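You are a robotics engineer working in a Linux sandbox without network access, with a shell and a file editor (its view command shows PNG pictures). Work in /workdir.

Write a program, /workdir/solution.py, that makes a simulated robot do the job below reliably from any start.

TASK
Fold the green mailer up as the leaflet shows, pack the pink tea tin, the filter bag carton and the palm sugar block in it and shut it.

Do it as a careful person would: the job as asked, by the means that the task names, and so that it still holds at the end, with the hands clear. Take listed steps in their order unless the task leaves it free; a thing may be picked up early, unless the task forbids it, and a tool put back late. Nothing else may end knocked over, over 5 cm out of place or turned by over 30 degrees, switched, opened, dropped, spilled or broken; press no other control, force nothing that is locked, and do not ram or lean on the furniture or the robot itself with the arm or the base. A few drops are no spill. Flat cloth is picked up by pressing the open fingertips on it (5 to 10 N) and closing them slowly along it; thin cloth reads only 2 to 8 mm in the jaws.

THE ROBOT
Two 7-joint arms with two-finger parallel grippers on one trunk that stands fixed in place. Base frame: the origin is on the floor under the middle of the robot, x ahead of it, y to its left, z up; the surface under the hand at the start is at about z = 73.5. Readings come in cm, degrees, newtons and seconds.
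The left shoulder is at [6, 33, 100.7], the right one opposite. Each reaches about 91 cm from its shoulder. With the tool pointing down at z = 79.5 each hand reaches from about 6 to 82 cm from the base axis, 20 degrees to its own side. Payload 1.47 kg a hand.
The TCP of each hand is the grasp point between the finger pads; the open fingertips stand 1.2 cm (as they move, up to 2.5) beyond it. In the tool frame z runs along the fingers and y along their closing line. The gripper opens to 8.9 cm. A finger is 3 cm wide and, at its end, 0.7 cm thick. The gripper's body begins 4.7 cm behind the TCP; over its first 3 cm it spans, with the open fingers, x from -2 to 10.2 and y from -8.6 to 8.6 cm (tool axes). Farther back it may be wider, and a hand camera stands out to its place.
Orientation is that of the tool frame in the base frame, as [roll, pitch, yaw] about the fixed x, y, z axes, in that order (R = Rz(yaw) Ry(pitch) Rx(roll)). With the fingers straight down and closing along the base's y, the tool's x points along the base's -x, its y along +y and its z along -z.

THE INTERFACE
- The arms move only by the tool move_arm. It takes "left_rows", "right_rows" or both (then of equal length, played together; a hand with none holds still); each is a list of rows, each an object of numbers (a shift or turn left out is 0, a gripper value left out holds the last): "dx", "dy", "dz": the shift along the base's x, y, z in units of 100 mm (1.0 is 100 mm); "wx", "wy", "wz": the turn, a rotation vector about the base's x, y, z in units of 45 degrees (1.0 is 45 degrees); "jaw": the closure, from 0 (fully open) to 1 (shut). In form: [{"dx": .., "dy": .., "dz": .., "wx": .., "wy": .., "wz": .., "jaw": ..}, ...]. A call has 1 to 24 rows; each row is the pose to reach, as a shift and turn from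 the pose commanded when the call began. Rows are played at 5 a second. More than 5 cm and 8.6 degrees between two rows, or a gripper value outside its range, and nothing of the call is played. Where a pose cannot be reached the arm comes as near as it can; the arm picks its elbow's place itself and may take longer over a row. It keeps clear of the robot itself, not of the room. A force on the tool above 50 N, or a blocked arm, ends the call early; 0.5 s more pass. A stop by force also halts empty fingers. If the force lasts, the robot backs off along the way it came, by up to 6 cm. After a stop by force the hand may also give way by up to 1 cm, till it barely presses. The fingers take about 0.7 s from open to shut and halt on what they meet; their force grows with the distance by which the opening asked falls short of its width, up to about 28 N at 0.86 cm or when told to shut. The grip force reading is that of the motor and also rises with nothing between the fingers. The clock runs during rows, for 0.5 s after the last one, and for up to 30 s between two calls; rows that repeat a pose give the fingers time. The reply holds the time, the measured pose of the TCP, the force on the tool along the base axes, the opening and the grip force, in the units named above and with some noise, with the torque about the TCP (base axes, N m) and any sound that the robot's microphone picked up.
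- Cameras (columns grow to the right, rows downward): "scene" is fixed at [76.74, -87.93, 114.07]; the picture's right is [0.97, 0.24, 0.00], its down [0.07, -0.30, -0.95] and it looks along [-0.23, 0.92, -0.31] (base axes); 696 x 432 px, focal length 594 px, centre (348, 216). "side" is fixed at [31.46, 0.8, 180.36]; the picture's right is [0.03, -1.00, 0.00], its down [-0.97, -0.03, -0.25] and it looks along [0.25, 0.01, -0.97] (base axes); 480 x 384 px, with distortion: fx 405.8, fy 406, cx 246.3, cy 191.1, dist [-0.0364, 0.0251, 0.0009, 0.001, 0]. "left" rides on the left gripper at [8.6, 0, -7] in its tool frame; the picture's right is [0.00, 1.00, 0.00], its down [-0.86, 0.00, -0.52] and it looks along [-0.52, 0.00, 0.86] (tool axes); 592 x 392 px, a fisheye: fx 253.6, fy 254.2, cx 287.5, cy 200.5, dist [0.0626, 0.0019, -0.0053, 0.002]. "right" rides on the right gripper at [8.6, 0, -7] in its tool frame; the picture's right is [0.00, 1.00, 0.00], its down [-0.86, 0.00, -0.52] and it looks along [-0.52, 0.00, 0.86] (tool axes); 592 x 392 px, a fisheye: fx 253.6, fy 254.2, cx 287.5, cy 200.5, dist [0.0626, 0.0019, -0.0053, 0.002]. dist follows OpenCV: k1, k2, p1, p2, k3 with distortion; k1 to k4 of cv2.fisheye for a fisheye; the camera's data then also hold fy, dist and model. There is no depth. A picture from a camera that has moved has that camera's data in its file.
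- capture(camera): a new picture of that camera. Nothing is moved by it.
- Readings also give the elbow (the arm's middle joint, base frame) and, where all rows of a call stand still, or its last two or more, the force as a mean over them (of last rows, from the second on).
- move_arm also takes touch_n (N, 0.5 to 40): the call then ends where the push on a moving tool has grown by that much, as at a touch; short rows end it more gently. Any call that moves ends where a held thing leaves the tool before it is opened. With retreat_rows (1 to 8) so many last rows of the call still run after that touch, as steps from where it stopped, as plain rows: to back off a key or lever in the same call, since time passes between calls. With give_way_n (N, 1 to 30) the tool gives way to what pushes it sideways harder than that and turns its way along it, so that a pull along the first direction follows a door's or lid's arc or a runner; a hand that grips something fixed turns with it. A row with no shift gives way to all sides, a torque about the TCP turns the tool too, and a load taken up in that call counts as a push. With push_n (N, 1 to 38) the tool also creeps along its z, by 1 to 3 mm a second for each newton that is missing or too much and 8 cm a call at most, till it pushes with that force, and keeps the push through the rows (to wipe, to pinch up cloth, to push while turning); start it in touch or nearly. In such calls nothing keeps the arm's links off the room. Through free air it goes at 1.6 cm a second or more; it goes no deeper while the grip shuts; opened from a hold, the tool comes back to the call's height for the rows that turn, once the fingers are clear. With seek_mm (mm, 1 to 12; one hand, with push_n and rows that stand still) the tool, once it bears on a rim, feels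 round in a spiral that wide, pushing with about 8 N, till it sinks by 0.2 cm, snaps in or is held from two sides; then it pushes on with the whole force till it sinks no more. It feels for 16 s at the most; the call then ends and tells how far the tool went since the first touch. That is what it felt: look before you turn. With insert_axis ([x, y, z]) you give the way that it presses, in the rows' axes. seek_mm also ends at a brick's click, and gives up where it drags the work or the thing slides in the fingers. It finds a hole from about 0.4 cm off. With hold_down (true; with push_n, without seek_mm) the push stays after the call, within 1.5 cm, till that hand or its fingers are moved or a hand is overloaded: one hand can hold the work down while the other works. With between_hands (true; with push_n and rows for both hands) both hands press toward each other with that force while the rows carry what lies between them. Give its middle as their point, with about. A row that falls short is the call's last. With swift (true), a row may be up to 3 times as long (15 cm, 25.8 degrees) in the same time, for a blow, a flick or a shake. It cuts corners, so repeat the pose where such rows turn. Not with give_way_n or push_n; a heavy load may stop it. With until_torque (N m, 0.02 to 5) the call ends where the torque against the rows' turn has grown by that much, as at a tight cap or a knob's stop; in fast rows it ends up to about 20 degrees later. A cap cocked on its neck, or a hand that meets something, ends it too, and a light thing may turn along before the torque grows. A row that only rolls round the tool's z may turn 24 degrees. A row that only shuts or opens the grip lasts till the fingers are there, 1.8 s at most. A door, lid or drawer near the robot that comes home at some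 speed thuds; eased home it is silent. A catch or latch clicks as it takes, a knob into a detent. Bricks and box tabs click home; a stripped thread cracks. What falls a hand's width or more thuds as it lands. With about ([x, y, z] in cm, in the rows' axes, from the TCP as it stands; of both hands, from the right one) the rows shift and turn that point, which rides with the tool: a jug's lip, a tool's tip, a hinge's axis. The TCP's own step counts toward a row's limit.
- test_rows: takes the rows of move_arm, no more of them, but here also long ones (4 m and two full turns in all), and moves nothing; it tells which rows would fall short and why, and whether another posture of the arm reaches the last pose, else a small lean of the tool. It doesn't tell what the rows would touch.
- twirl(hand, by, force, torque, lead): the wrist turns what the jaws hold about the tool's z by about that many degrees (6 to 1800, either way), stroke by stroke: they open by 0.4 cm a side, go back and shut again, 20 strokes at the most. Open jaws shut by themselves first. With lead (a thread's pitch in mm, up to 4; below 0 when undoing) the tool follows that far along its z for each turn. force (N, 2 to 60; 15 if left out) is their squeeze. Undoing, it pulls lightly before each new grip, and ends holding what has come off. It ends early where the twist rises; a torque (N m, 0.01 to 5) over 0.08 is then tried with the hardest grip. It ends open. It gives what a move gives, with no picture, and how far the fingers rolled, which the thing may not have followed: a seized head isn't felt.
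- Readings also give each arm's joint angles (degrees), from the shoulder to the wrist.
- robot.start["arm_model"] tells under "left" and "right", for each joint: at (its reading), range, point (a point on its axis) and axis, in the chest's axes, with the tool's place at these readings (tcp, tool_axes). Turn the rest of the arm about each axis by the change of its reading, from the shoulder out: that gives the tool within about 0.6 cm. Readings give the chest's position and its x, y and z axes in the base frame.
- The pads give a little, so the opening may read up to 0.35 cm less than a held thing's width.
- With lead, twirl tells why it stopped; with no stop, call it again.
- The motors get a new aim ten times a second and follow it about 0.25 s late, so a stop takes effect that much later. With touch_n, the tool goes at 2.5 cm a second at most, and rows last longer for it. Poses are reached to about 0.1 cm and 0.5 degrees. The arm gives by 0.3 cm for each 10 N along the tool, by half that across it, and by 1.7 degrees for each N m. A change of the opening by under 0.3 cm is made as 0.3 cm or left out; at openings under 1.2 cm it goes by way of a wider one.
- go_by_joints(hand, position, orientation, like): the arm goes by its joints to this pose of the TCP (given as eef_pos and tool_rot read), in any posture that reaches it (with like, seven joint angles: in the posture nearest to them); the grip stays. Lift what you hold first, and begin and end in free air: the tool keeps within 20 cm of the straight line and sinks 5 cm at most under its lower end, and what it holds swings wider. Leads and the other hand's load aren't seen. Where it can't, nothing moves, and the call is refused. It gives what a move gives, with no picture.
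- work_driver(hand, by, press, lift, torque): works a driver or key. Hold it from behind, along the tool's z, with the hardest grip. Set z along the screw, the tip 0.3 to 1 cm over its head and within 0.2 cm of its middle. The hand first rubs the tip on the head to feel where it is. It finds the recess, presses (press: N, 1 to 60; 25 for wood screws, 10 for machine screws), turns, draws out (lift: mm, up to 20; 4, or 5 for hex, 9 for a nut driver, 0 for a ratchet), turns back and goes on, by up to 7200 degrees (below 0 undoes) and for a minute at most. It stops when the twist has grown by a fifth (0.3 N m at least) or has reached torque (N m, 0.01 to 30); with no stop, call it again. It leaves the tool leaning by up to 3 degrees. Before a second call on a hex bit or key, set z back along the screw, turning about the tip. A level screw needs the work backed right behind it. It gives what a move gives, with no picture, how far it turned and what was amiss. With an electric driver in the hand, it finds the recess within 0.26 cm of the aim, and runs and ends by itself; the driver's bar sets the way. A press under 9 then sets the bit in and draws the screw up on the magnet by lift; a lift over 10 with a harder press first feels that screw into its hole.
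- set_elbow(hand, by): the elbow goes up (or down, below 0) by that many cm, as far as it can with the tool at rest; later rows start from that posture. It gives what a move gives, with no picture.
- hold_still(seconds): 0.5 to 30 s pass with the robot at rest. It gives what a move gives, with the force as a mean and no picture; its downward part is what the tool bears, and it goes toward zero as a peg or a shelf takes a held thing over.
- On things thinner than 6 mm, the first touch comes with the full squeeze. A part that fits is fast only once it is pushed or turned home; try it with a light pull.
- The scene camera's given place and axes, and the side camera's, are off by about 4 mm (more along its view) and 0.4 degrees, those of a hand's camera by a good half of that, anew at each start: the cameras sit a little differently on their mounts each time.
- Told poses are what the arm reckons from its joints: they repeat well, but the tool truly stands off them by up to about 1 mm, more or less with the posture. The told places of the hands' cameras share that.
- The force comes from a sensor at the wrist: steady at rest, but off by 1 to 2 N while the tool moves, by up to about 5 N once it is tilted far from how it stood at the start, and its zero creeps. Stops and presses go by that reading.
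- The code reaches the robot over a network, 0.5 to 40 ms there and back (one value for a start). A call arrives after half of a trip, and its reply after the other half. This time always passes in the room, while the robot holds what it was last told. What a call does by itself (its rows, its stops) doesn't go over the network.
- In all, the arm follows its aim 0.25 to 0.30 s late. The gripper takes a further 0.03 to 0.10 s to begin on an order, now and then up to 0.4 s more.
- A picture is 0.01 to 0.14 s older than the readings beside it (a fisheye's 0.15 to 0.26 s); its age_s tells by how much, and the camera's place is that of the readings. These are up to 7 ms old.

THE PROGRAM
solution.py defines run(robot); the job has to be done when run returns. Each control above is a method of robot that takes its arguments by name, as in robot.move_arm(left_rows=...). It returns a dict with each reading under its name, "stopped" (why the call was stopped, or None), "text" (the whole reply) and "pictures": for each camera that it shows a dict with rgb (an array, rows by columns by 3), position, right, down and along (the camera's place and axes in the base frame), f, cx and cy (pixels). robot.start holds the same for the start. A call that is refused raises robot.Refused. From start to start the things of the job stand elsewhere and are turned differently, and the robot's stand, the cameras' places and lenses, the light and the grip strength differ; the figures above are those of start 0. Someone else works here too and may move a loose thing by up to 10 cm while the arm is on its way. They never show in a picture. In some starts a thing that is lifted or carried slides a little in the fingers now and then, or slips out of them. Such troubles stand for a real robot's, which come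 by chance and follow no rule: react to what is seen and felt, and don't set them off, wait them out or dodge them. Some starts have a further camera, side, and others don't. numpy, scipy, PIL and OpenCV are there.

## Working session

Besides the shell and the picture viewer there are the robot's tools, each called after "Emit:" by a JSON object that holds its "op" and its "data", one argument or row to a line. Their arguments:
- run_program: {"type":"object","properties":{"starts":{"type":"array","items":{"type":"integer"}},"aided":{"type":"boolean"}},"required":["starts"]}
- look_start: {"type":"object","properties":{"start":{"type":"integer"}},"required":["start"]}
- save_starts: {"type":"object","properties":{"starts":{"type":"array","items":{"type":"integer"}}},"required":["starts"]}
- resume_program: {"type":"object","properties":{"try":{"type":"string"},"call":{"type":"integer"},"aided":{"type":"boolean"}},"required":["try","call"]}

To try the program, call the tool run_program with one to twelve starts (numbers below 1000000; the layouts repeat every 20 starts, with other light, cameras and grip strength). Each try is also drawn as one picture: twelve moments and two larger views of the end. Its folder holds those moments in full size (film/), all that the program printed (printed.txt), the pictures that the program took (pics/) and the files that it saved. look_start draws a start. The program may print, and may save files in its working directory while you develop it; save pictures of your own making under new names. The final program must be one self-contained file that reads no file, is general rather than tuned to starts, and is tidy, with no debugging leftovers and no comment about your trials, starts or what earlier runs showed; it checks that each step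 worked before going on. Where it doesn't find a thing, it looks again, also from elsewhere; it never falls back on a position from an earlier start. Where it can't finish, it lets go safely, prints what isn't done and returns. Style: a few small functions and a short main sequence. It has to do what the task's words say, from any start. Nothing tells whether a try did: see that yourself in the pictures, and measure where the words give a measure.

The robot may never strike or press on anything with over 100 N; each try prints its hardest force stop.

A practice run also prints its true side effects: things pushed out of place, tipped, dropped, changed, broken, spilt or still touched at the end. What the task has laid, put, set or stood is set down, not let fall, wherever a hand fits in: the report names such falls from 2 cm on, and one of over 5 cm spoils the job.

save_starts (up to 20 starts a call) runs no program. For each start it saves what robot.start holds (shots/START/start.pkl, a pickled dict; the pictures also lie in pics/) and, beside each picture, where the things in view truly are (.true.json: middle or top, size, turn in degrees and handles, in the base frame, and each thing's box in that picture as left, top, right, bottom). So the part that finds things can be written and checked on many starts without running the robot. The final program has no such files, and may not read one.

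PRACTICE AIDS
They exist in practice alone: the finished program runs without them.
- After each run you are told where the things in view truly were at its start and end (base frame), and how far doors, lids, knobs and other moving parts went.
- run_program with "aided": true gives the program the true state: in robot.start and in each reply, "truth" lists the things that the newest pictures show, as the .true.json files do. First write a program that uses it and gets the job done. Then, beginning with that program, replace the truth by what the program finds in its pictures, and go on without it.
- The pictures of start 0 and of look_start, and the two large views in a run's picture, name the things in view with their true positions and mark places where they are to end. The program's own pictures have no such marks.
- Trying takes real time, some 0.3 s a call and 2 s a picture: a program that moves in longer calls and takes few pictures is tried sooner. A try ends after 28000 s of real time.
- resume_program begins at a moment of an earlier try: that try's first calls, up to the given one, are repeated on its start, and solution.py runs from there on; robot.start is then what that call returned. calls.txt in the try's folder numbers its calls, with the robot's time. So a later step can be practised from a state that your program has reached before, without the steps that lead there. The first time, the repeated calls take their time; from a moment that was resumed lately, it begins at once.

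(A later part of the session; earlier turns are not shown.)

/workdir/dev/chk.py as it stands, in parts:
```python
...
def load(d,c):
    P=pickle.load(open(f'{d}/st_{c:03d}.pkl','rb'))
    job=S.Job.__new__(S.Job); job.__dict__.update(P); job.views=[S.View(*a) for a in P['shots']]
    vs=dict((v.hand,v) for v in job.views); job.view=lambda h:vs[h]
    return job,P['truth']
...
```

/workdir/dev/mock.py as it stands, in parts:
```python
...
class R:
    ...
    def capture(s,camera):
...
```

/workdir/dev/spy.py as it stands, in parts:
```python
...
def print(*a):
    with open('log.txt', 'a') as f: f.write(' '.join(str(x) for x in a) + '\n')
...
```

```bash
cd /workdir; cp solution.py /tmp/solution_129.py; rm -rf /tmp/src_129; cp -r src /tmp/src_129; wc -l solution.py src/*; cat src/g_lid.py; cat src/h_main.py; ls runs | tail -15
```

```text
  1301 solution.py
   109 src/a_geom.py
   181 src/b_see.py
   265 src/c_arms.py
   131 src/d_cage.py
   265 src/e_walls.py
   226 src/f_pack.py
    80 src/g_lid.py
    44 src/h_main.py
  2602 total
# ---------------------------------------------------------------- shutting

LID_CREASE, TUCK_CREASE, LID_LENGTH = np.array([6.0, 6.45]), np.array([6.0, 17.92]), 11.47


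def tipped(pose, angle, about):
    """The pose swung forward about the line along u through the point (v, z)."""
    return swung(pose, [angle, 0, 0], np.r_[0, about])


def crease_tuck(job):
    """Grips the tuck flap and bends it forward, while the lid leans back to keep the hand upright."""
    take_sides(job, 'right', (14, 3, 0))
    shut_jaws, open_jaws = (np.array([3, 6.15, 20.1, 0, 35, 0, gap]) for gap in (0, 5))

    def bent(pose, lid, tuck):
        return tipped(tipped(pose, tuck, TUCK_CREASE), lid, LID_CREASE)
    job.go('right', but(open_jaws, du=8 * sin(35), dz=8 * cos(35)), open_jaws, shut_jaws, shut_jaws)
    job.go('right', *[bent(shut_jaws, *angles) for angles in np.linspace((0, 0), (-35, 110), 21)[1:]])
    job.wait(4)
    job.go('right', *[bent(shut_jaws, *angles) for angles in np.linspace((-35, 110), (-8, 66), 7)])
    job.go('right', *[bent(pose, -8, 66) for pose in (open_jaws, open_jaws, but(open_jaws, du=9, dz=3))], [20, 3, 24, 10, 30, -10, 0])
    job.folds['lid'] = -7
    check_flap(job, 'tuck', 61)
    let_go(job, 'left')


def fold_wing(job, hand):
    """Sweeps a wing of the lid round, well past square."""
    take_sides(job, hand, (22, 8, 20))

    def at(angle, back=0):
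        heading = np.interp(angle, [0, 70, 155], [18, -20, -62])
        pose = [*([8.2, 6] + turned([4, 0.95 + back], -angle)), 12.3, heading, *turned([55, 0], heading), 0]
        return tipped(pose, job.folds['lid'], LID_CREASE)
    job.work(hand, but(at(0, 2.5), du=5, dz=3), at(0, 2.5), *map(at, range(0, 151, 10)), at(156), at(161))
    job.wait(5)
    job.work(hand, *map(at, (140, 125, 110, 95, 80)), but(at(80), du=5, dz=2))
    job.work(hand, [22, -5, 26, 0, 0, 0, 0])
    check_flap(job, f'{hand} wing', 88)
    let_go(job, other(hand))


def over_corner(lid, gap=8.8, lean=0, tuck=None):
    """Open jaws astride the corner of lid and tuck: one finger behind the lid, the other on the tuck if its angle is given."""
    rear = LID_CREASE + turned([0.15, LID_LENGTH - 3], lid)
    if tuck:
        chord = rear - LID_CREASE - turned([0, LID_LENGTH], lid) - turned([0.15, 3], lid + tuck)
        gap, lean = np.linalg.norm(chord), bearing(chord)
    tip = rear - turned([gap / 2, 0], lean)
    return tipped([4.5, tip[0], tip[1] + 1.55 * sin(15), 180, -15, 0, gap], lean, tip)


def shut(job):
    """Lowers the lid, curls the tuck in behind the front wall and presses the lid home."""
    stand_by(job, (-12, 2, 180), (16, -3, 0), unsure=['lid'])
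    first = min(job.seen['lid'] - 10, 45)
    job.go('right', [13, -1, 13, 0, 25, 0, OPEN])
    job.confirm(*HANDS)
    job.hold('right', [10.35, 0, 6.2, 0, 25, 0, OPEN], 18)
    job.locate(*HANDS, held=True)
    arc = [over_corner(lid, lean=-10) for lid in np.linspace(first, 53, 14)]
    job.go('left', but(arc[0], z=25), *arc, over_corner(53, 6, -20))
    job.go('left', *[over_corner(53, tuck=tuck) for tuck in (65, 77, 89, 101, 112, 123, 123, 123)])
    if not job.go('left', *[over_corner(lid, tuck=123) for lid in (56, 59, 62, 65, 68)], touch_n=8):
        raise Trouble('the tuck does not go in')
    job.go('left', over_corner(68, 6, 15), over_corner(72, 7))
    job.go('left', *[over_corner(lid, 7) for lid in (75, 78, 81, 84, 86, 88, 90, 91, 92)])
    job.wait(5)
    job.go('left', but(job.aim('left'), dz=1), but(job.aim('left'), dz=8), step=1)
    job.unhold('right')
    job.folds.update(lid=91, tuck=88)
    stand_by(job, (-14, -3, 180), (14, -3, 0), unsure=['lid'])
    job.go('left', *[[-15, -3, 16, 180, -40, 0, OPEN]] * 2)
    job.locate('left', unsure=['lid'], held=True)
    job.rise('left')
    if job.seen['lid'] < 87:
        raise Trouble('the lid is not shut')


# ---------------------------------------------------------------- the job

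TRIES = 8


def back_off(job):
    """Sets a held good down and lifts the hands clear. The one that holds the mailer goes last."""
    job.sync(*HANDS)
    if holds_good(job):
        lay_aside(job)
    job.carried = 0
    for hand in (other(job.holder), job.holder):
        job.go(hand, *[but(job.at(hand), gap=min(job.reply[hand + '_opening'] + 3.5, OPEN))] * 2)
        try:
            job.rise(hand)
        except Trouble:
            job.enter(hand, *job.at(hand)[[0, 1, 3]])


def attempt(job, step, *details):
    """Does a step; after trouble it backs off, looks for the mailer anew and tries again."""
    for count in range(TRIES):
        try:
            if count:
                overview(job, (0, -8, 8)[(count - 1) % 3], job.unsure)
            step(job, *details)
            return True
        except Trouble as trouble:
            print(f'{step.__name__}: {trouble}')
        with contextlib.suppress(Trouble):
            back_off(job)
    return False


def run(robot):
    job = Job(robot)
    steps = [('find the mailer', survey), ('line the blank up', calibrate), ('raise the front wall', raise_front), ('raise the back wall', raise_back),
             *[(f'close the {hand} side', close_side, hand) for hand in HANDS], *[(f'pack the {name}', pack, name) for name in GOODS],
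             ('make room for the lid', make_room), ('crease the tuck', crease_tuck), *[(f'fold the {hand} wing', fold_wing, hand) for hand in HANDS[::-1]], ('shut the lid', shut)]
    for done, (_, *step) in enumerate(steps):
        if not attempt(job, *step):
            print('Not done:', ', '.join(step[0] for step in steps[done:]))
            return
    print('The mailer is folded, packed and shut.')
127_start259
128_start206
128_start247
128_start257
128_start259
129_start260
129_start261
129_start262
129_start263
129_start264
129_start265
129_start266
129_start267
129_start268
129_start269
```

View /workdir/runs/129_start266/film.png

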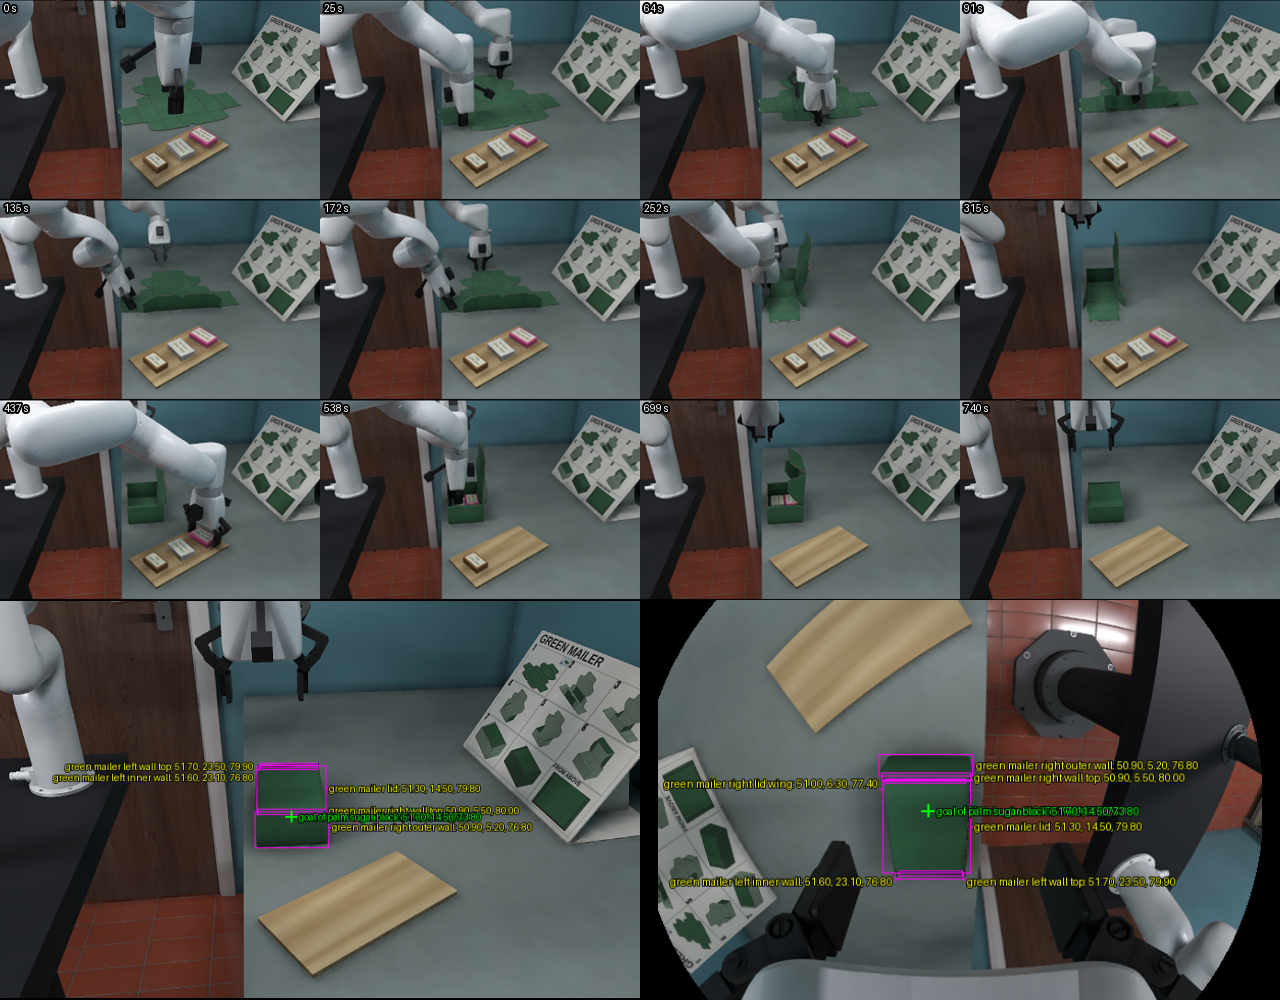

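```bash
cd /workdir; cat dev/f2.py dev/f3.py | head -80; ls runs/128_start259 | head -20; ls runs/128_start259 | wc -l; cat src/e_walls.py | sed -n 150,265p
```

```text
_attempt = attempt
def attempt(job, step, *d):
    job.share = getattr(job, 'share', 0)
    try: r = _attempt(job, step, *d)
    except Exception: print('CRASH', traceback.format_exc()[-900:]); return False
    if step is survey: print('room', {k: np.round(v, 1).tolist() for k, v in job.room.items()})
    if step is calibrate: print('cal', round(job.share, 2), versus(job))
    if step is fold_wing and d[0] == 'left': folds(job, 'wings', 'tuck', 'lid', 'left wing', 'right wing')
    if step in (pack, make_room) and r: print('  goods', goods_line(True))
    if step is shut or not r: folds(job, 'END', *NAMES)
    job.views = job.views if COUNT[0] else []
    save(job); print(f"step {step.__name__} {' '.join(d)} {r} #{COUNT[0]}")
    return r
_back_off = back_off
def back_off(job):
    for c in ('scene', 'left', 'right'): job.call('capture', camera=c)
    show(job, 'stop'); _back_off(job)
_drag, _push = drag, push
def drag(job, good, place, goal, turn):
    print('   drag', _f(place, 1), '>', _f(goal, 1), round(turn), '|', goods_line(True)); _drag(job, good, place, goal, turn)
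def push(job, good, place, goal):
    print('   push', _f(place, 1), '>', _f(goal, 1), '|', goods_line(True)); return _push(job, good, place, goal)
_fit = fit
LASTSHARE = [0]
def fit(views, colour, *a, **k):
    r = _fit(views, colour, *a, **k)
    if colour == 'card': LASTSHARE[0] = r[1]
    return r
Job.share = property(lambda s: LASTSHARE[0], lambda s, v: None)
calls.txt
film
film.png
log.txt
pics
printed.txt
solution.py
st_005.pkl
st_010.pkl
st_018.pkl
st_023.pkl
st_031.pkl
st_045.pkl
st_050.pkl
st_054.pkl
st_066.pkl
st_075.pkl
st_079.pkl
st_082.pkl
st_085.pkl
82
    pose = but(job.at(hand), gap=3.5)
    job.go(hand, pose, pose, but(pose, z=10))


def steady(job, hand):
    """Holds the mailer by its front wall, leaning out of the other hand's way."""
    grip_front(job, hand, sided(hand, [4, -6, 3.2, 0, 25, 0, 0]))
    job.locate(*HANDS, held=True)


def slide(job, goal):
    """Slides the mailer by its front wall: away from the board first, then round, then home."""
    if is_at(job, goal):
        return
    overview(job)
    job.enter('left', -3, -8, 0)
    grip_front(job, 'left', [-3, -6, 3.2, 0, 0, 0, 0])
    held, start = but(job.at('left'), dz=0.1), job.frame
    aside = np.r_[start[0], max(start[1], goal[1]), goal[2] + wrap(start[2] - goal[2]), start[3]]
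    frames = [*np.linspace(aside, np.r_[min(start[0], goal[0]), aside[1], goal[2:]], 12), goal]
    job.go('left', *[job.within(frame, held) for frame in frames], step=2.5)
    job.frame = goal
    let_go(job, 'left')


def side_place(job):
    """Where the sides are rolled: lid away from the robot, the right flap clear of the board."""
    room = job.room
    return np.array([max(min(48, room['far'] - 18), room['near'] + 8), max(room['board'] + 28, 15), -90, job.frame[3]])


def fold_ear(job, hand, way_in, seconds, way_out):
    """Sweeps an ear round, well past square, with the closed fingers low, where the wall behind it does not give."""
    way_in, way_out = ([[u, v, z, 0, *lean, 0] for u, v, z, *lean in way] for way in (way_in, way_out))
    job.work(hand, *way_in[:3])
    job.work(hand, *way_in[3:], step=2.5)
    job.wait(seconds)
    job.work(hand, *way_out, step=2)


def right_back_wall(job, hand):
    """Pushes the back wall upright again, from behind the wing, so that its ear lies low enough for the roll."""
    arc = [[12, 5.9 + 14 * cos(a) + 1.7 / sin(a), 14 * sin(a), 90, 45, 0, 0] for a in (62, 70, 78, 84, 89, 93, 93, 91, 88, 85, 81, 77)]
    job.work(hand, [19, 0, 12, 90, 45, 0, 0], but(arc[0], du=7), *arc, but(arc[-1], du=7), [21, 0, 12, 45, 30, 0, 0])


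def on_side(u, z, lean_u=0, lean_v=-28, gap=0):
    """A pose at the middle of the right side wall, with the jaws across it and the wrist leaning away from the lid."""
    return np.array([u, 0, z, 90, lean_u, lean_v, gap])


def fold_inner(job, hand, path):
    if not job.work(hand, *[on_side(u, z, gap=gap) for u, z, gap in path], step=0.7, touch_n=25):
        raise Trouble('the inner wall does not go down')


def roll_side(job, hand):
    """Gets under the side flap while the other hand tips the box, and rolls it over the ears."""
    side, held = 1 if hand == 'right' else -1, job.aim(other(hand))
    u, z = turned([held[0] + 9.3 * side, held[2]], 7.5 * side)
    over, beside, below, lifting = (sided(hand, on_side(*point, 30, -10)) for point in ((25.5, 7), (25, 1.3), (21.7, 1.4), (21.1, 2.6)))
    job.move({hand: [over, beside], other(hand): [held, but(held, u=u - 9.3 * side, z=z, dlean_u=-7.5 * side)]})
    job.go(hand, below, step=1.5)
    job.move({hand: [lifting], other(hand): [held]}, turn=3)
    job.work(hand, *[on_side(*point) for point in ROLL_OVER], step=1.5)
    job.work(hand, *[on_side(u, z, gap=gap) for u, z, gap in ROLL_ASTRIDE], step=0.6)
    fold_inner(job, hand, ROLL_DOWN)


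def gather_side(job, hand):
    """Scoops a side that has sprung half open back between the jaws."""
    path = [on_side(u, z, lean, gap=gap) for u, z, lean, gap in ROLL_AGAIN]
    job.work(hand, path[0])
    job.work(hand, *path[1:], step=0.8, turn=4)
    fold_inner(job, hand, ROLL_DOWN[-2:])


def latch_side(job, hand):
    """Pinches the rolled wall so that its tabs find their slots, then draws and presses it down until they click home."""
    job.heard, free = '', on_side(8.97, 1.8, gap=3)
    job.work(hand, *[on_side(min(9.575 - gap / 2, 9), 2, gap=gap) for gap in (4, 3.4, 2.8, 2.3, 1.8, 1.3, 0)], step=0.06)
    job.work(hand, on_side(9, 0.5), on_side(9, 0.5), step=0.1, touch_n=24)
    job.work(hand, free, free, but(free, v=-1, z=9.5), on_side(8.8, 9), on_side(8.8, 7.7))
    job.work(hand, on_side(8.8, 6.1), on_side(8.8, 6.1), step=0.2, touch_n=26)
    job.work(hand, but(on_side(9, 10), v=-3))
    if 'click' not in job.heard:
        raise Trouble(f'the tabs of the {hand} wall did not click home')
    job.latched.update(dict.fromkeys(['front', 'back', *(f'{hand} {name}' for name in ('front ear', 'back ear', 'outer', 'top', 'inner'))], 90))


def take_sides(job, hand, place):
    """Brings the working hand over a place on its own side, and has the other one hold the front wall."""
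    places = {hand: place, other(hand): (8, -7, 0)}
    stand_by(job, *[sided(h, [*places[h][:2], 0, places[h][2], 0, 0, 0])[[0, 1, 3]] for h in HANDS])
    steady(job, other(hand))


def close_side(job, hand):
    """Folds a side's ears in, rolls the side over them and latches it."""
    if f'{hand} outer' in job.latched:
        return
    slide(job, side_place(job))
    take_sides(job, hand, (18, -4, 0))
    flat = job.folds.get(f'{hand} outer', 0) < 25
    if flat:
        fold_ear(job, hand, BACK_EAR, 4, BACK_EAR_OUT)
        fold_ear(job, hand, FRONT_EAR, 8, FRONT_EAR_OUT)
        job.folds.update({f'{hand} front ear': 88, f'{hand} back ear': 88})
    if not job.latched:
        right_back_wall(job, hand)
    job.locate(*HANDS, held=True)
    job.unsure = [f'{hand} outer']
    (roll_side if flat else gather_side)(job, hand)
    latch_side(job, hand)
    let_go(job, other(hand))
```

```bash
cd /workdir; ls runs/129_start266; cat runs/129_start266/printed.txt; wc -l runs/129_start266/calls.txt; cat dev/spy.py
```

```text
calls.txt
film
film.png
pics
printed.txt
solution.py
raise_back: the back panel is not folded
The mailer is folded, packed and shut.
442 runs/129_start266/calls.txt


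# ---- development overlay
import builtins, traceback, pickle
def print(*a):
    with open('log.txt', 'a') as f: f.write(' '.join(str(x) for x in a) + '\n')
TRUE = {}; FRESH = set(); COUNT = [0]
NAMES = {'front': 'front wall', 'back': 'back wall', 'lid': 'lid', 'tuck': 'tuck flap'}
for _h in HANDS:
    for _a, _b in (('front ear', 'front ear'), ('back ear', 'back ear'), ('wing', 'lid wing'), ('outer', 'outer wall'), ('top', 'wall top'), ('inner', 'inner wall')): NAMES[f'{_h} {_a}'] = f'{_h} {_b}'
def _ab(k): return k if ' ' not in k else ''.join(w[0] for w in k.split()).upper()
_vinit = View.__init__
def _vi(s, *a): _vinit(s, *a); s.args = a
View.__init__ = _vi
_call = Arms.call
def call(s, name, **kw):
    r = _call(s, name, **kw); COUNT[0] += 1
    for t in r.get('truth') or []:
        TRUE[t['name'].replace('green mailer ', '')] = t; FRESH.add(t['name'].replace('green mailer ', ''))
    for l in r['text'].split('\n'):
        if not l.startswith(('left_', 'right_', 'time', 'chest', 'taken', 'stops so far')) and 'joints allow' not in l and 'as much as was asked' not in l and 'touch' not in l and 'out of reach' not in l and 'passed its limit' not in l and ('left the tool' not in l or s.carried):
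            print('   !', COUNT[0], name, l[:170])
    for h in HANDS:
        if np.linalg.norm(r[h + '_force']) > 38: print(f"   f {COUNT[0]} {h[0]} [{_f(s.at(h)[:3])}] F[{_f(s.force(h), 0)}] M[{_f(r[h + '_moment'], 1)}] o{r[h + '_opening']}")
    return r
Arms.call = call
def _f(v, n=2): return ','.join(f'{x:.{n}f}' for x in v)
def versus(s):
    m = TRUE.get('green mailer'); o = ''
    if m and 'green mailer' in FRESH: o = f"err[{_f(turned(s.frame[:2] - m['centre'][:2], -s.frame[2]))} {wrap(s.frame[2] - m['yaw']):.1f}]" + (f" tilt{m['tilt']}" if m['tilt'] else '')
    for k, n in NAMES.items():
        t = TRUE[n]['now'] if n in FRESH else None; e = s.seen.get(k, 0)
        if k in getattr(s, 'tell', ()) or (t is not None and abs(t - e) > 5): o += f" {_ab(k)}={e:.0f}/{t}"
    return o
_locate = Job.locate
def locate(s, *hands, **kw):
    FRESH.clear(); s.tell = kw.get('unsure', ()); who = traceback.extract_stack()[-2].name
    try: return _locate(s, *hands, **kw)
    finally:
        print(f"#{COUNT[0]} {s.reply['time']:.0f}s {who} [{_f(s.frame[:3], 1)}] q{s.share:.2f} {versus(s)}")
        save(s)
def save(s):
    pickle.dump({**{k: v for k, v in s.__dict__.items() if k not in ('robot', 'views') and not callable(v)}, 'shots': [v.args for v in s.views], 'reply': {k: v for k, v in s.reply.items() if k != 'pictures'}, 'truth': TRUE}, open(f'st_{COUNT[0]:03d}.pkl', 'wb'))
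Job.locate = locate
def show(s, tag, hands=HANDS):
    print(f"#{COUNT[0]} {s.reply['time']:.0f}s {tag}", *[f"{h[0].upper()}[{_f(s.at(h)[:3])}] F[{_f(s.force(h), 1)}]" for h in hands])
_init = Trouble.__init__
def _tinit(s, *a):
    _init(s, *a); print('   TROUBLE', COUNT[0], a[0].replace('a move fell short: ', '').replace('approached as far as the arm can', '')[:95], '<', *[f'{f.name}:{f.lineno}' for f in traceback.extract_stack()[-5:-1][::-1] if f.name not in ('move', 'go', 'work', 'locate', 'attempt', 'run')])
Trouble.__init__ = _tinit
_find_good, _match_good, SCORES = find_good, match_good, []
def match_good(*a):
    r = _match_good(*a); SCORES.append(r[0]); return r
def find_good(view, state, good, around, reach, **kw):
    SCORES.clear(); f = _find_good(view, state, good, around, reach, **kw); k = len(kw.get('heights', (0, 0, 0))); q = _f([max(SCORES[i:i + k]) for i in range(0, len(SCORES), k)]); n = [k for k in GOODS if sorted(GOODS[k]['size']) == sorted(good['size'])][0]; t = TRUE.get(n)
    print(f'#{COUNT[0]} good', n[:6], q, 'none' if f is None else _f(np.r_[f[:2] - t['centre'][:2], wrap(2 * (f[2] - t['yaw'])) / 2, f[3] - t['foot_top_z'][0]], 1) if t else 'seen', t and (t['centre'], t['tilt']))
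    return f
def resumed(robot, run, call, count=None):
    import glob
    S = pickle.load(open(glob.glob(f'/workdir/runs/{run}/st_{call:03d}.pkl')[0], 'rb')); TRUE.update(S.pop('truth')); S.pop('shots', 0); COUNT[0] = count or call
    robot.start = {**S.get('reply', {}), 'chest position': [0, 0, 100.7], **robot.start}
    job = Job(robot); job.__dict__.update(S); job.share = 0
    if count:
        job.reply = robot.start; job.gap = {h: job.reply[h + '_opening'] for h in HANDS}; job.sync(*HANDS)
    return job
def folds(job, tag, *names):
    FRESH.clear()
    for c in ('scene', 'left'): job.call('capture', camera=c)
    print('  ', tag, *[f"{_ab(k)}={TRUE[NAMES[k]]['now']}" for k in names if NAMES[k] in FRESH])
def guarded(job, work):
    try: work()
    except Trouble:
        for c in ('scene', 'left', 'right'): job.robot.capture(camera=c)
        show(job, 'stop')
    except Exception: print(traceback.format_exc()[-600:])
def traced(job, *names, hands=HANDS):
    _move = Arms.move
    def move(s, *a, **k):
        r = _move(s, *a, **k)
        keep = s.reply['text']; FRESH.clear()
        for c in ('scene', 'left', 'right'): s.call('capture', camera=c)
        s.reply['text'] = keep
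        print(f"#{COUNT[0]} {s.reply['time']:.0f}s L{traceback.extract_stack()[-3].lineno}", *[f"{h[0].upper()}[{_f(s.at(h)[:3])}] F[{_f(s.force(h), 0)}] o{s.reply[h + '_opening']:.1f}" for h in hands], *[f"{_ab(k)}={TRUE[NAMES[k]]['now']}" for k in names if NAMES[k] in FRESH])
        return r
    Arms.move = move
def goods_line(stale=False):
    m = TRUE['green mailer']
    return ' '.join(f"{n[:2]}[{_f(turned(np.subtract(TRUE[n]['centre'][:2], m['centre'][:2]), -m['yaw']), 1)} {wrap(2 * (TRUE[n]['yaw'] - m['yaw'] - 90 * GOODS[n]['across'])) / 2:.0f} z{TRUE[n]['foot_top_z'][0] - 73.5:.1f}-{TRUE[n]['foot_top_z'][1] - 73.5:.1f}]" for n in GOODS if (n in FRESH or stale and n in TRUE) and abs(TRUE[n]['centre'][1] - m['centre'][1]) < 20) + f" box{m['centre'][:2]},{m['yaw']}"
def traced_goods(job):
    _move = Arms.move
    def move(s, *a, **k):
        r = _move(s, *a, **k)
        keep = s.reply['text']; FRESH.clear()
        for c in ('left', 'right'): s.call('capture', camera=c)
        s.reply['text'] = keep
        print(f"#{COUNT[0]} {s.reply['time']:.0f}s {traceback.extract_stack()[-3].name}", f"R[{_f(s.at('right')[:3])}] F[{_f(s.force('right'), 0)}] o{s.reply['right_opening']:.1f}", goods_line())
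        return r
    Arms.move = move
```

```bash
cd /workdir; cat > /tmp/wt.py <<'E'
import pickle,glob,sys
for r in sys.argv[1:]:
    out=[];last=None
    for f in sorted(glob.glob(f'runs/{r}/st_*.pkl')):
        T=pickle.load(open(f,'rb'))['truth']
        v=tuple(round(T[k]['now']) if k in T else None for k in ('right wall top','right inner wall','left wall top','left inner wall'))
        lid=round(T['lid']['now']) if 'lid' in T else None
        if v!=last and v[2] and v[2]>60: out.append(f"{f[-7:-4]}:{v[0]}/{v[1]},{v[2]}/{v[3]} lid{lid}")
        last=v
    print(r,' | '.join(out))
E
python3 /tmp/wt.py $(ls runs | grep -E '^12[458]_')
```

```text
124_start213 150:0/0,93/86 lid0 | 184:93/86,93/86 lid-1 | 361:93/86,93/87 lid-8 | 399:93/87,93/87 lid-3 | 428:93/87,92/87 lid91
124_start219 153:0/0,94/86 lid0 | 187:91/88,94/86 lid-1 | 423:91/88,93/86 lid-9 | 470:91/88,93/87 lid91
124_start223 137:0/0,93/86 lid1 | 171:91/88,93/86 lid-1 | 366:91/88,93/87 lid-9 | 420:91/88,92/87 lid91
124_start224 152:0/0,93/86 lid0 | 173:0/0,93/87 lid-2 | 187:91/88,93/87 lid-1 | 204:91/89,93/87 lid-1 | 379:91/89,92/87 lid-8 | 445:91/89,92/88 lid90
125_start206 139:0/0,91/88 lid0 | 173:91/88,91/88 lid-1 | 407:91/88,91/89 lid-3 | 435:91/88,90/89 lid91
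125_start210 167:1/0,94/86 lid1 | 201:93/87,94/86 lid-1 | 389:93/87,93/86 lid-1 | 427:92/87,93/86 lid-9 | 462:92/87,93/87 lid91
125_start213 151:0/0,93/86 lid1 | 185:91/88,93/86 lid-1 | 369:91/88,93/87 lid-3 | 376:91/89,93/87 lid-3 | 404:91/89,92/87 lid90
125_start215 167:0/0,89/90 lid0 | 201:91/88,89/90 lid-1 | 347:91/88,89/91 lid-2 | 391:91/89,89/91 lid-6 | 438:91/89,88/91 lid91
125_start219 173:0/0,95/86 lid1 | 184:0/0,94/86 lid1 | 207:88/91,94/86 lid-1 | 266:88/91,93/86 lid-2 | 426:88/92,93/86 lid-12
125_start224 156:0/0,93/86 lid0 | 190:90/89,93/87 lid-1 | 382:90/89,92/87 lid-4 | 429:90/89,92/88 lid90
128_start206 140:1/0,95/86 lid0 | 151:1/0,94/86 lid0 | 174:87/92,94/86 lid-1 | 191:87/92,93/86 lid-1 | 408:87/92,92/87 lid29
128_start247 165:0/0,93/86 lid0 | 199:90/89,93/86 lid-1 | 393:90/89,93/87 lid-4 | 421:91/89,92/87 lid91
128_start257 163:0/0,93/86 lid0 | 197:87/92,93/86 lid-1 | 418:87/92,93/87 lid-1 | 463:87/92,92/87 lid-7
128_start259 190:0/0,95/86 lid1 | 201:0/0,94/86 lid1 | 224:89/90,94/86 lid-1 | 400:89/90,93/86 lid-8
```

```bash
cd /workdir; sed -n 185,232p runs/129_start266/calls.txt | cut -c1-210; cat src/c_arms.py | sed -n 1,265p
```

```text
185 325.7 s move_arm
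186 328.4 s move_arm
187 332.9 s hold_still
188 334.8 s move_arm
189 336.8 s move_arm
190 338.8 s move_arm
191 347.3 s hold_still
192 349.1 s move_arm
193 349.1 s capture
194 349.1 s capture
195 353.3 s move_arm
196 354.4 s move_arm
197 355.5 s move_arm
198 359.5 s move_arm
199 362.0 s move_arm
200 364.9 s move_arm
201 373.0 s move_arm
202 375.4 s move_arm
203 379.4 s move_arm
204 381.5 s move_arm
205 383.8 s move_arm
206 384.8 s move_arm
207 386.8 s move_arm
208 389.3 s move_arm
209 391.3 s go_by_joints
210 394.4 s go_by_joints
211 394.4 s capture
212 394.4 s capture
213 398.9 s go_by_joints
214 400.7 s move_arm
215 400.7 s capture
216 400.7 s capture
217 402.7 s move_arm
218 406.8 s move_arm
219 408.9 s move_arm
220 411.4 s move_arm
221 415.2 s go_by_joints
222 420.6 s go_by_joints
223 420.6 s capture
224 420.7 s capture
225 422.8 s move_arm
226 428.4 s go_by_joints
227 428.4 s capture
228 431.8 s go_by_joints
229 433.4 s move_arm
230 433.4 s capture
231 435.0 s move_arm
232 435.0 s capture
# ---------------------------------------------------------------- moving

class Trouble(Exception):
    """A step cannot go on as planned."""


def closure(gap):
    """The jaw value for an opening, from the gripper's linkage."""
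    jaws = np.linspace(1, 0, 51)
    return float(np.interp(gap, 1.8 + 7.093 * np.cos(0.85 * jaws) - 8.408 * np.sin(0.85 * jaws), jaws)) if gap > 0 else 1.0


def tip_reach(gap):
    """How far the fingertips stand beyond the TCP."""
    angle = 0.85 * closure(gap)
    return 1.2 + 3.5465 * np.sin(angle) + 4.2039 * (np.cos(angle) - 1)


def leaning(lean):
    return Rotation.from_rotvec([-lean[1], lean[0], 0], degrees=True)


def tcp_of(pose):
    turn = leaning(pose[4:6]) * Rotation.from_euler('xz', [180, pose[3]], degrees=True)
    return pose[:3] - turn.apply([0, 0, tip_reach(pose[6])]), turn


def pose_of(tcp, turn, gap):
    up = -turn.apply([0, 0, 1])
    lean = turned([np.degrees(np.arccos(min(up[2], 1))), 0], bearing(up))
    return np.r_[tcp - up * tip_reach(gap), bearing((leaning(lean).inv() * turn).apply([1, 0, 0])), lean, gap]


def to_base(pose, frame):
    return np.r_[turned(pose[:2], frame[2]) + frame[:2], pose[2] + frame[3], pose[3] + frame[2], turned(pose[4:6], frame[2]), pose[6]]


def to_frame(pose, frame):
    return np.r_[turned(pose[:2] - frame[:2], -frame[2]), pose[2] - frame[3], pose[3] - frame[2], turned(pose[4:6], -frame[2]), pose[6]]


def but(pose, **changes):
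    """The pose with entries set (z=..) or shifted (dz=..)."""
    pose, names = np.array(pose, float), ['u', 'v', 'z', 'heading', 'lean_u', 'lean_v', 'gap']
    for name, value in changes.items():
        if name in names:
            pose[names.index(name)] = value
        else:
            pose[names.index(name[1:])] += value
    return pose


def swung(pose, turn, about):
    """The pose turned about a point by a rotation vector."""
    tcp, axes = tcp_of(np.array(pose, float))
    swing = Rotation.from_rotvec(turn, degrees=True)
    return pose_of(swing.apply(tcp - about) + about, swing * axes, pose[6])


def sided(hand, pose):
    """A pose written for the mailer's right side, on that hand's own side."""
    pose = np.array(pose, float)
    return pose if hand == 'right' else pose * [-1, 1, 1, -1, -1, 1, 1] + [0, 0, 0, 180, 0, 0, 0]


def other(hand):
    return HANDS[hand == 'left']


class Arms:
    """Moves the hands through poses that are given in the current frame."""

    def __init__(self, robot, frame):
        self.robot, self.frame, self.reply, self.heard = robot, frame, robot.start, ''
        self.shoulder = {hand: np.array(robot.start['chest position'][:2]) + [6, y] for hand, y in zip(HANDS, (33, -33))}
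        self.gap = {hand: self.reply[hand + '_opening'] for hand in HANDS}
        self.aims, self.gripped, self.greys, self.holder = {}, {}, {}, 'left'
        self.sync(*HANDS)

    def call(self, name, **arguments):
        try:
            self.reply = {**self.reply, 'stopped': None, **getattr(self.robot, name)(**arguments)}
        except self.robot.Refused as refusal:
            raise Trouble(f'the robot refused a call: {refusal}')
        self.heard += self.reply['text']
        return self.reply

    def sync(self, *hands):
        """Takes the measured poses as those that further moves start from."""
        for hand in hands:
            self.aims[hand] = self.measured(hand)

    def measured(self, hand):
        turn = Rotation.from_euler('xyz', self.reply[hand + '_tool_rot'], degrees=True)
        pose = pose_of(np.array(self.reply[hand + '_eef_pos']), turn, self.gap[hand])
        roll = self.reply[hand + '_joint angles'][6] * (1 if hand == 'left' else -1)
        near = bearing(pose[:2] - self.shoulder[hand]) + roll
        return but(pose, heading=near + wrap(pose[3] - near))

    def at(self, hand):
        return to_frame(self.measured(hand), self.frame)

    def aim(self, hand):
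        return to_frame(self.aims[hand], self.frame)

    def within(self, frame, pose):
        """A pose of another frame, in the current one."""
        return to_frame(to_base(pose, frame), self.frame)

    def force(self, hand):
        force = self.reply[hand + '_force']
        return np.r_[turned(force, -self.frame[2]), force[2]]

    def waypoints(self, hand, path):
        """The path in the base frame, turning the way round in which the wrist stays within its range."""
        points = [self.aims[hand]]
        for pose in path:
            pose = to_base(np.array(pose, float), self.frame)
            near = points[-1][3] if abs(wrap(pose[3] - points[-1][3])) < 25 else bearing(pose[:2] - self.shoulder[hand])
            points.append(but(pose, heading=near + wrap(pose[3] - near)))
        return points

    def rows(self, hand, poses):
        start, start_turn = tcp_of(self.aims[hand])
        rows = []
        for pose in poses:
            tcp, turn = tcp_of(pose)
            values = np.r_[(tcp - start) / 10, (turn * start_turn.inv()).as_rotvec(degrees=True) / 45]
            rows.append(dict(zip(('dx', 'dy', 'dz', 'wx', 'wy', 'wz'), values.tolist())))
            if pose[6] != self.gripped.get(hand):
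                rows[-1]['jaw'], self.gripped[hand] = closure(pose[6]), None
        self.aims[hand], self.gap[hand] = poses[-1], poses[-1][6]
        return rows

    def move(self, paths, step=4.0, turn=8.0, **options):
        """Plays a path for each given hand, in step. Returns False if a touch ends it; other stops are trouble."""
        points = {hand: self.waypoints(hand, path) for hand, path in paths.items()}
        poses = {hand: [] for hand in paths}
        for i in range(1, max(map(len, points.values()))):
            legs = {hand: (p[min(i, len(p)) - 1], p[min(i, len(p) - 1)]) for hand, p in points.items()}
            count = max(max(np.linalg.norm((b - a)[:3]) / step, np.linalg.norm((b - a)[3:6]) / turn, abs(b - a)[6] / 2.3, 1) for a, b in legs.values())
            for hand, (a, b) in legs.items():
                poses[hand].extend(np.linspace(a, b, int(np.ceil(count - 1e-6)) + 1)[1:])
        for first in range(0, len(poses[hand]), 24):
            reply = self.call('move_arm', **{hand + '_rows': self.rows(hand, poses[hand][first:first + 24]) for hand in paths}, **options)
            stop = reply['stopped'] or ''.join(re.findall('out of reach.*', reply['text']))
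            if stop:
                row = first + int((re.findall(r'row (\d+)', stop) + [1])[0]) - 1
                self.gap.update({hand: poses[hand][row][6] for hand in paths})
            if stop or 'push_n' in options:
                self.sync(*paths)
            if 'left the tool' in stop:
                return self.move({hand: [to_frame(pose, self.frame) for pose in poses[hand][row:]] for hand in paths}, step, turn, **options)
            if reply['stopped'] and 'touch_n' in options:
                return False
            if stop:
                raise Trouble(f'a move fell short: {stop}')
        return True

    def go(self, hand, *path, **options):
        return self.move({hand: path}, **options)

    def work(self, hand, *path, **options):
        """Plays a path that is written for the mailer's right side, on the hand's own side."""
        return self.go(hand, *[sided(hand, pose) for pose in path], **options)

    def wait(self, seconds):
        self.call('hold_still', seconds=seconds)

    def grip(self, hand):
        """Shuts the jaws with the arm at rest; returns the width of what they hold."""
        self.call('move_arm', **{hand + '_rows': [{'jaw': 1}] * 2})
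        self.gap[hand] = self.gripped[hand] = self.reply[hand + '_opening']
        self.aims[hand] = but(pose_of(*tcp_of(self.aims[hand]), self.gap[hand]), heading=self.aims[hand][3])
        return self.gap[hand]

    def reachable(self, hand, pose):
        """The pose, drawn toward the shoulder as far as the arm's length asks."""
        pose = to_base(np.array(pose, float), self.frame)
        wrist = pose[:2] + 27 * sin(pose[4:6]) - self.shoulder[hand]
        pose[:2] -= wrist * max(1 - np.sqrt(70 ** 2 - (pose[2] - self.frame[3]) ** 2) / np.linalg.norm(wrist), 0)
        return to_frame(pose, self.frame)

    def rise(self, *hands, z=28):
        """Lifts the hands, at first straight up."""
        self.sync(*hands)
        paths = {hand: [self.reachable(hand, but(self.at(hand), z=height)) for height in (max(self.at(hand)[2], 8), z)]
                 for hand in hands if self.at(hand)[2] < z - 1}
        if paths:
            self.move(paths)

    def enter(self, hand, u, v, heading, z=28):
        """Brings the raised hand upright over a place, with the arm in its plain elbow-up posture."""
        pose = to_base(self.reachable(hand, [u, v, z, heading, 0, 0, self.gap[hand]]), self.frame)
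        tcp, turn = tcp_of(pose)
        sign, out = -1 if hand == 'left' else 1, bearing(pose[:2] - self.shoulder[hand])
        self.call('go_by_joints', hand=hand, position=tcp.tolist(), orientation=turn.as_euler('xyz', degrees=True).tolist(),
                  like=[sign * out, 0, 0, 110, 0, 75, float(-sign * wrap(pose[3] - out))])
        self.sync(hand)

    def hold(self, hand, pose, force):
        """Presses down at a pose and keeps the press while the other hand works."""
        self.holder = hand
        self.go(hand, but(pose, dz=3), but(pose, dz=0.5))
        self.go(hand, *[self.aim(hand)] * 3, push_n=force, hold_down=True, insert_axis=[0, 0, -1])

    def unhold(self, hand):
        self.sync(hand)
        self.go(hand, but(self.at(hand), dz=2), step=1)

    def view(self, hand):
        picture = self.call('capture', camera=hand)['pictures'][hand]
        if hand not in self.greys:
            self.greys[hand] = table_colour(picture)
        (tcp, turn), gap = tcp_of(self.measured(hand)), self.reply[hand + '_opening']
        finger = np.array([(x, gap / 2 + y, tip_reach(gap) + z) for x in (-1.8, 1.8) for y, z in ((-0.2, 0.2), (0.9, 0.2), (-0.7, -6), (4.5, -6))])
        return View(hand, picture, self.greys[hand], [tcp + turn.apply(finger * [1, side, 1]) for side in (-1, 1)])


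class Job(Arms):
    """The arms, with what is known of the cameras, the table and the mailer."""

    def __init__(self, robot):
        super().__init__(robot, np.array([50, 15, 0, TABLE]))
        self.mounts = {hand: np.zeros(6) for hand in HANDS}
        self.play = {hand: np.full(6, 0.25) for hand in HANDS}
        self.folds, self.latched, self.seen, self.room = {}, {}, {}, {}
        self.views, self.unsure, self.carried = [], (), 0

    def state(self, **changes):
        return {**self.mounts, **self.folds, **self.latched, 'frame': self.frame, **changes}

    def guess_fold(self, name, state):
        self.folds[name] = max(range(0, 94, 3), key=lambda angle: coverage(self.views, {**state, name: angle}))

    def locate(self, *hands, unsure=(), anywhere=False, held=False):
        """Finds the mailer in new pictures and measures its folds; returns how far it was from where it was thought to be."""
        self.views = views = [self.view(hand) for hand in hands]
        for name in unsure:
            self.guess_fold(name, self.state())
        spread = {'frame': np.array([0.2, 0.2, 1, 0] if held else [1, 1, 3, 0]), **self.play,
                  **{name: 5 if 'ear' in name else 2 for name in self.folds if name not in self.latched}}
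        seen, share = fit(views, 'card', mailer, self.state(), spread)
        if not held:
            turn = 96 if self.folds else 176
            rough = rough_frame(views, self.state(), *((36, range(-turn, turn + 1, 8)) if anywhere else (12, range(-30, 31, 6))))
            rival, rival_share = fit(views, 'card', mailer, self.state(frame=rough), spread)
            if coverage(views, rival) > coverage(views, seen) + 0.02 * abs(coverage(views, seen)):
                seen, share = rival, rival_share
        for name in unsure:
            self.guess_fold(name, seen)
            seen, share = fit(views, 'card', mailer, self.state(frame=seen['frame']), {**spread, name: 6})
            self.folds[name] = seen[name]
        if share < 0.5:
            raise Trouble('the mailer is not seen')
        shift = seen['frame'] - self.frame
        self.frame, self.seen = np.r_[seen['frame'][:2], wrap(seen['frame'][2]), seen['frame'][3]], seen
        return np.linalg.norm(shift[:2]) + abs(wrap(shift[2])) / 4

    def confirm(self, *hands):
        """A last look before touching."""
        if self.locate(*hands) > 2:
            raise Trouble('the mailer has been moved')
```

```bash
cd /workdir; cat > solution.py <<'E'
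def run(robot):
    s = robot.start
    print({k: s[k] for k in ('right_eef_pos', 'right_force', 'right_opening')}, [l for l in s['text'].split('\n') if not l.startswith(('left_', 'right_', 'time', 'chest'))])
    T = {}
    for c in ('scene', 'left', 'right'):
        for t in robot.capture(camera=c).get('truth') or []:
            T[t['name']] = t
    print({k[13:]: t.get('now') for k, t in T.items() if 'right' in k})
E
```

```text
(no output)
```

Emit:
{"op": "resume_program", "data": {
  "try": "129_start266",
  "call": 202,
  "aided": true
}}

```text
start 266: the program ran to its end; ended at 376 s after 3 calls; force stops 0; side effects: mailer front is still touched; mailer right side is still touched; mailer right inner is still touched; picture: runs/130_start266/film.png
truly, at the start (base frame, cm): green mailer middle [64.3, 13.6, 73.6], turned 10.0 degrees; pink tea tin middle [67.3, -7.5, 75.4], turned 124.0 degrees; green mailer inside top [64.2, 14.0, 73.8], turned 10.0 degrees; filter bag carton middle [59.5, -12.0, 75.3], turned 115.0 degrees; palm sugar block middle [51.7, -16.5, 75.3], turned 123.0 degrees; order board middle [59.5, -12.0, 73.9], turned 120.0 degrees; green mailer left lid wing middle [50.8, 29.5, 73.6], turned to 0.0 degrees (shut 90.0, open 0.0); green mailer left back ear middle [51.3, 20.4, 73.6], turned to 0.0 degrees (shut 90.0, open 0.0); green mailer left front ear middle [54.5, 2.8, 73.6], turned to -0.0 degrees (shut 90.0, open 0.0); green mailer left wall top middle [48.6, 10.8, 73.6], turned to 0.0 degrees (shut 90.0, open 0.0); green mailer left inner wall middle [45.2, 10.2, 73.6], turned to 0.0 degrees (shut 90.0, open 0.0); green mailer left outer wall middle [52.0, 11.4, 73.6], turned to -0.0 degrees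 (shut 90.0, open 0.0); green mailer lid middle [61.1, 31.3, 73.6], turned to -0.0 degrees (shut 90.0, open 0.0); green mailer back wall middle [62.7, 22.6, 73.6], turned to -0.0 degrees (shut 90.0, open 0.0); green mailer front wall middle [65.9, 4.8, 73.6], turned to 0.0 degrees (shut 90.0, open 0.0); green mailer tuck flap middle [59.6, 39.7, 73.6], turned to -0.0 degrees (shut 90.0, open 0.0)
truly, at the end (base frame, cm): green mailer middle [51.1, 28.2, 73.6], turned -92.0 degrees; pink tea tin middle [67.3, -7.5, 75.4], turned 124.0 degrees; green mailer inside top [51.5, 28.2, 73.8], turned -92.0 degrees; filter bag carton middle [59.5, -12.0, 75.3], turned 115.0 degrees; palm sugar block middle [51.7, -16.5, 75.3], turned 123.0 degrees; green mailer right inner wall middle [50.8, 19.5, 77.1], turned to 109.9 degrees (shut 90.0, open 0.0); green mailer right outer wall middle [50.7, 18.8, 76.8], turned to 90.0 degrees (shut 90.0, open 0.0); green mailer right front ear middle [47.5, 19.3, 76.7], turned to 89.6 degrees (shut 90.0, open 0.0); green mailer right wall top middle [50.7, 19.2, 80.1], turned to 70.2 degrees (shut 90.0, open 0.0); green mailer right back ear middle [54.0, 19.0, 76.7], turned to 89.6 degrees (shut 90.0, open 0.0); green mailer left front ear middle [48.2, 37.3, 76.7], turned to 89.5 degrees (shut 90.0, open 0.0); green mailer front wall middle [45.2, 28.4, 76.8], turned to 89.7 degrees (shut 90.0, open 0.0); green mailer left wall top middle [51.5, 37.2, 79.9], turned to 93.5 degrees (shut 90.0, open 0.0); green mailer left inner wall middle [51.4, 36.8, 76.8], turned to 85.9 degrees (shut 90.0, open 0.0); green mailer left outer wall middle [51.5, 37.5, 76.8], turned to 89.6 degrees (shut 90.0, open 0.0); green mailer left back ear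 middle [54.8, 37.0, 76.7], turned to 89.5 degrees (shut 90.0, open 0.0)
truly, parts that move: green mailer left lid wing turns from 90 (shut) to 0 (open) degrees: 0 at the start, 0 to 1.3 on the way, 1.2 at the end; green mailer left back ear turns from 90 (shut) to 0 (open) degrees: 0 at the start, -47.1 to 154.6 on the way, 89.5 at the end; green mailer left front ear turns from 90 (shut) to 0 (open) degrees: -0 at the start, -32 to 152.8 on the way, 89.5 at the end; green mailer left wall top turns from 90 (shut) to 0 (open) degrees: 0 at the start, -0.7 to 98.1 on the way, 93.5 at the end; green mailer left inner wall turns from 90 (shut) to 0 (open) degrees: 0 at the start, 0 to 109.9 on the way, 85.9 at the end; green mailer left outer wall turns from 90 (shut) to 0 (open) degrees: -0 at the start, -0.4 to 90.4 on the way, 89.6 at the end; green mailer lid turns from 90 (shut) to 0 (open) degrees: -0 at the start, -1.3 to 11 on the way, -1.3 at the end; green mailer back wall turns from 90 (shut) to 0 (open) degrees: -0 at the start, -0.1 to 152.8 on the way, 88.1 at the end
{'right_eef_pos': [49.28, 19.32, 77.75], 'right_force': [0.1, 3.1, 2.3], 'right_opening': 0.96} ["right joints allow a turn about the tool's z of: [140.0, -270.0]"]
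{'right inner wall': 109.9, 'right outer wall': 90.0, 'right front ear': 89.6, 'right wall top': 70.2, 'right back ear': 89.6}
```

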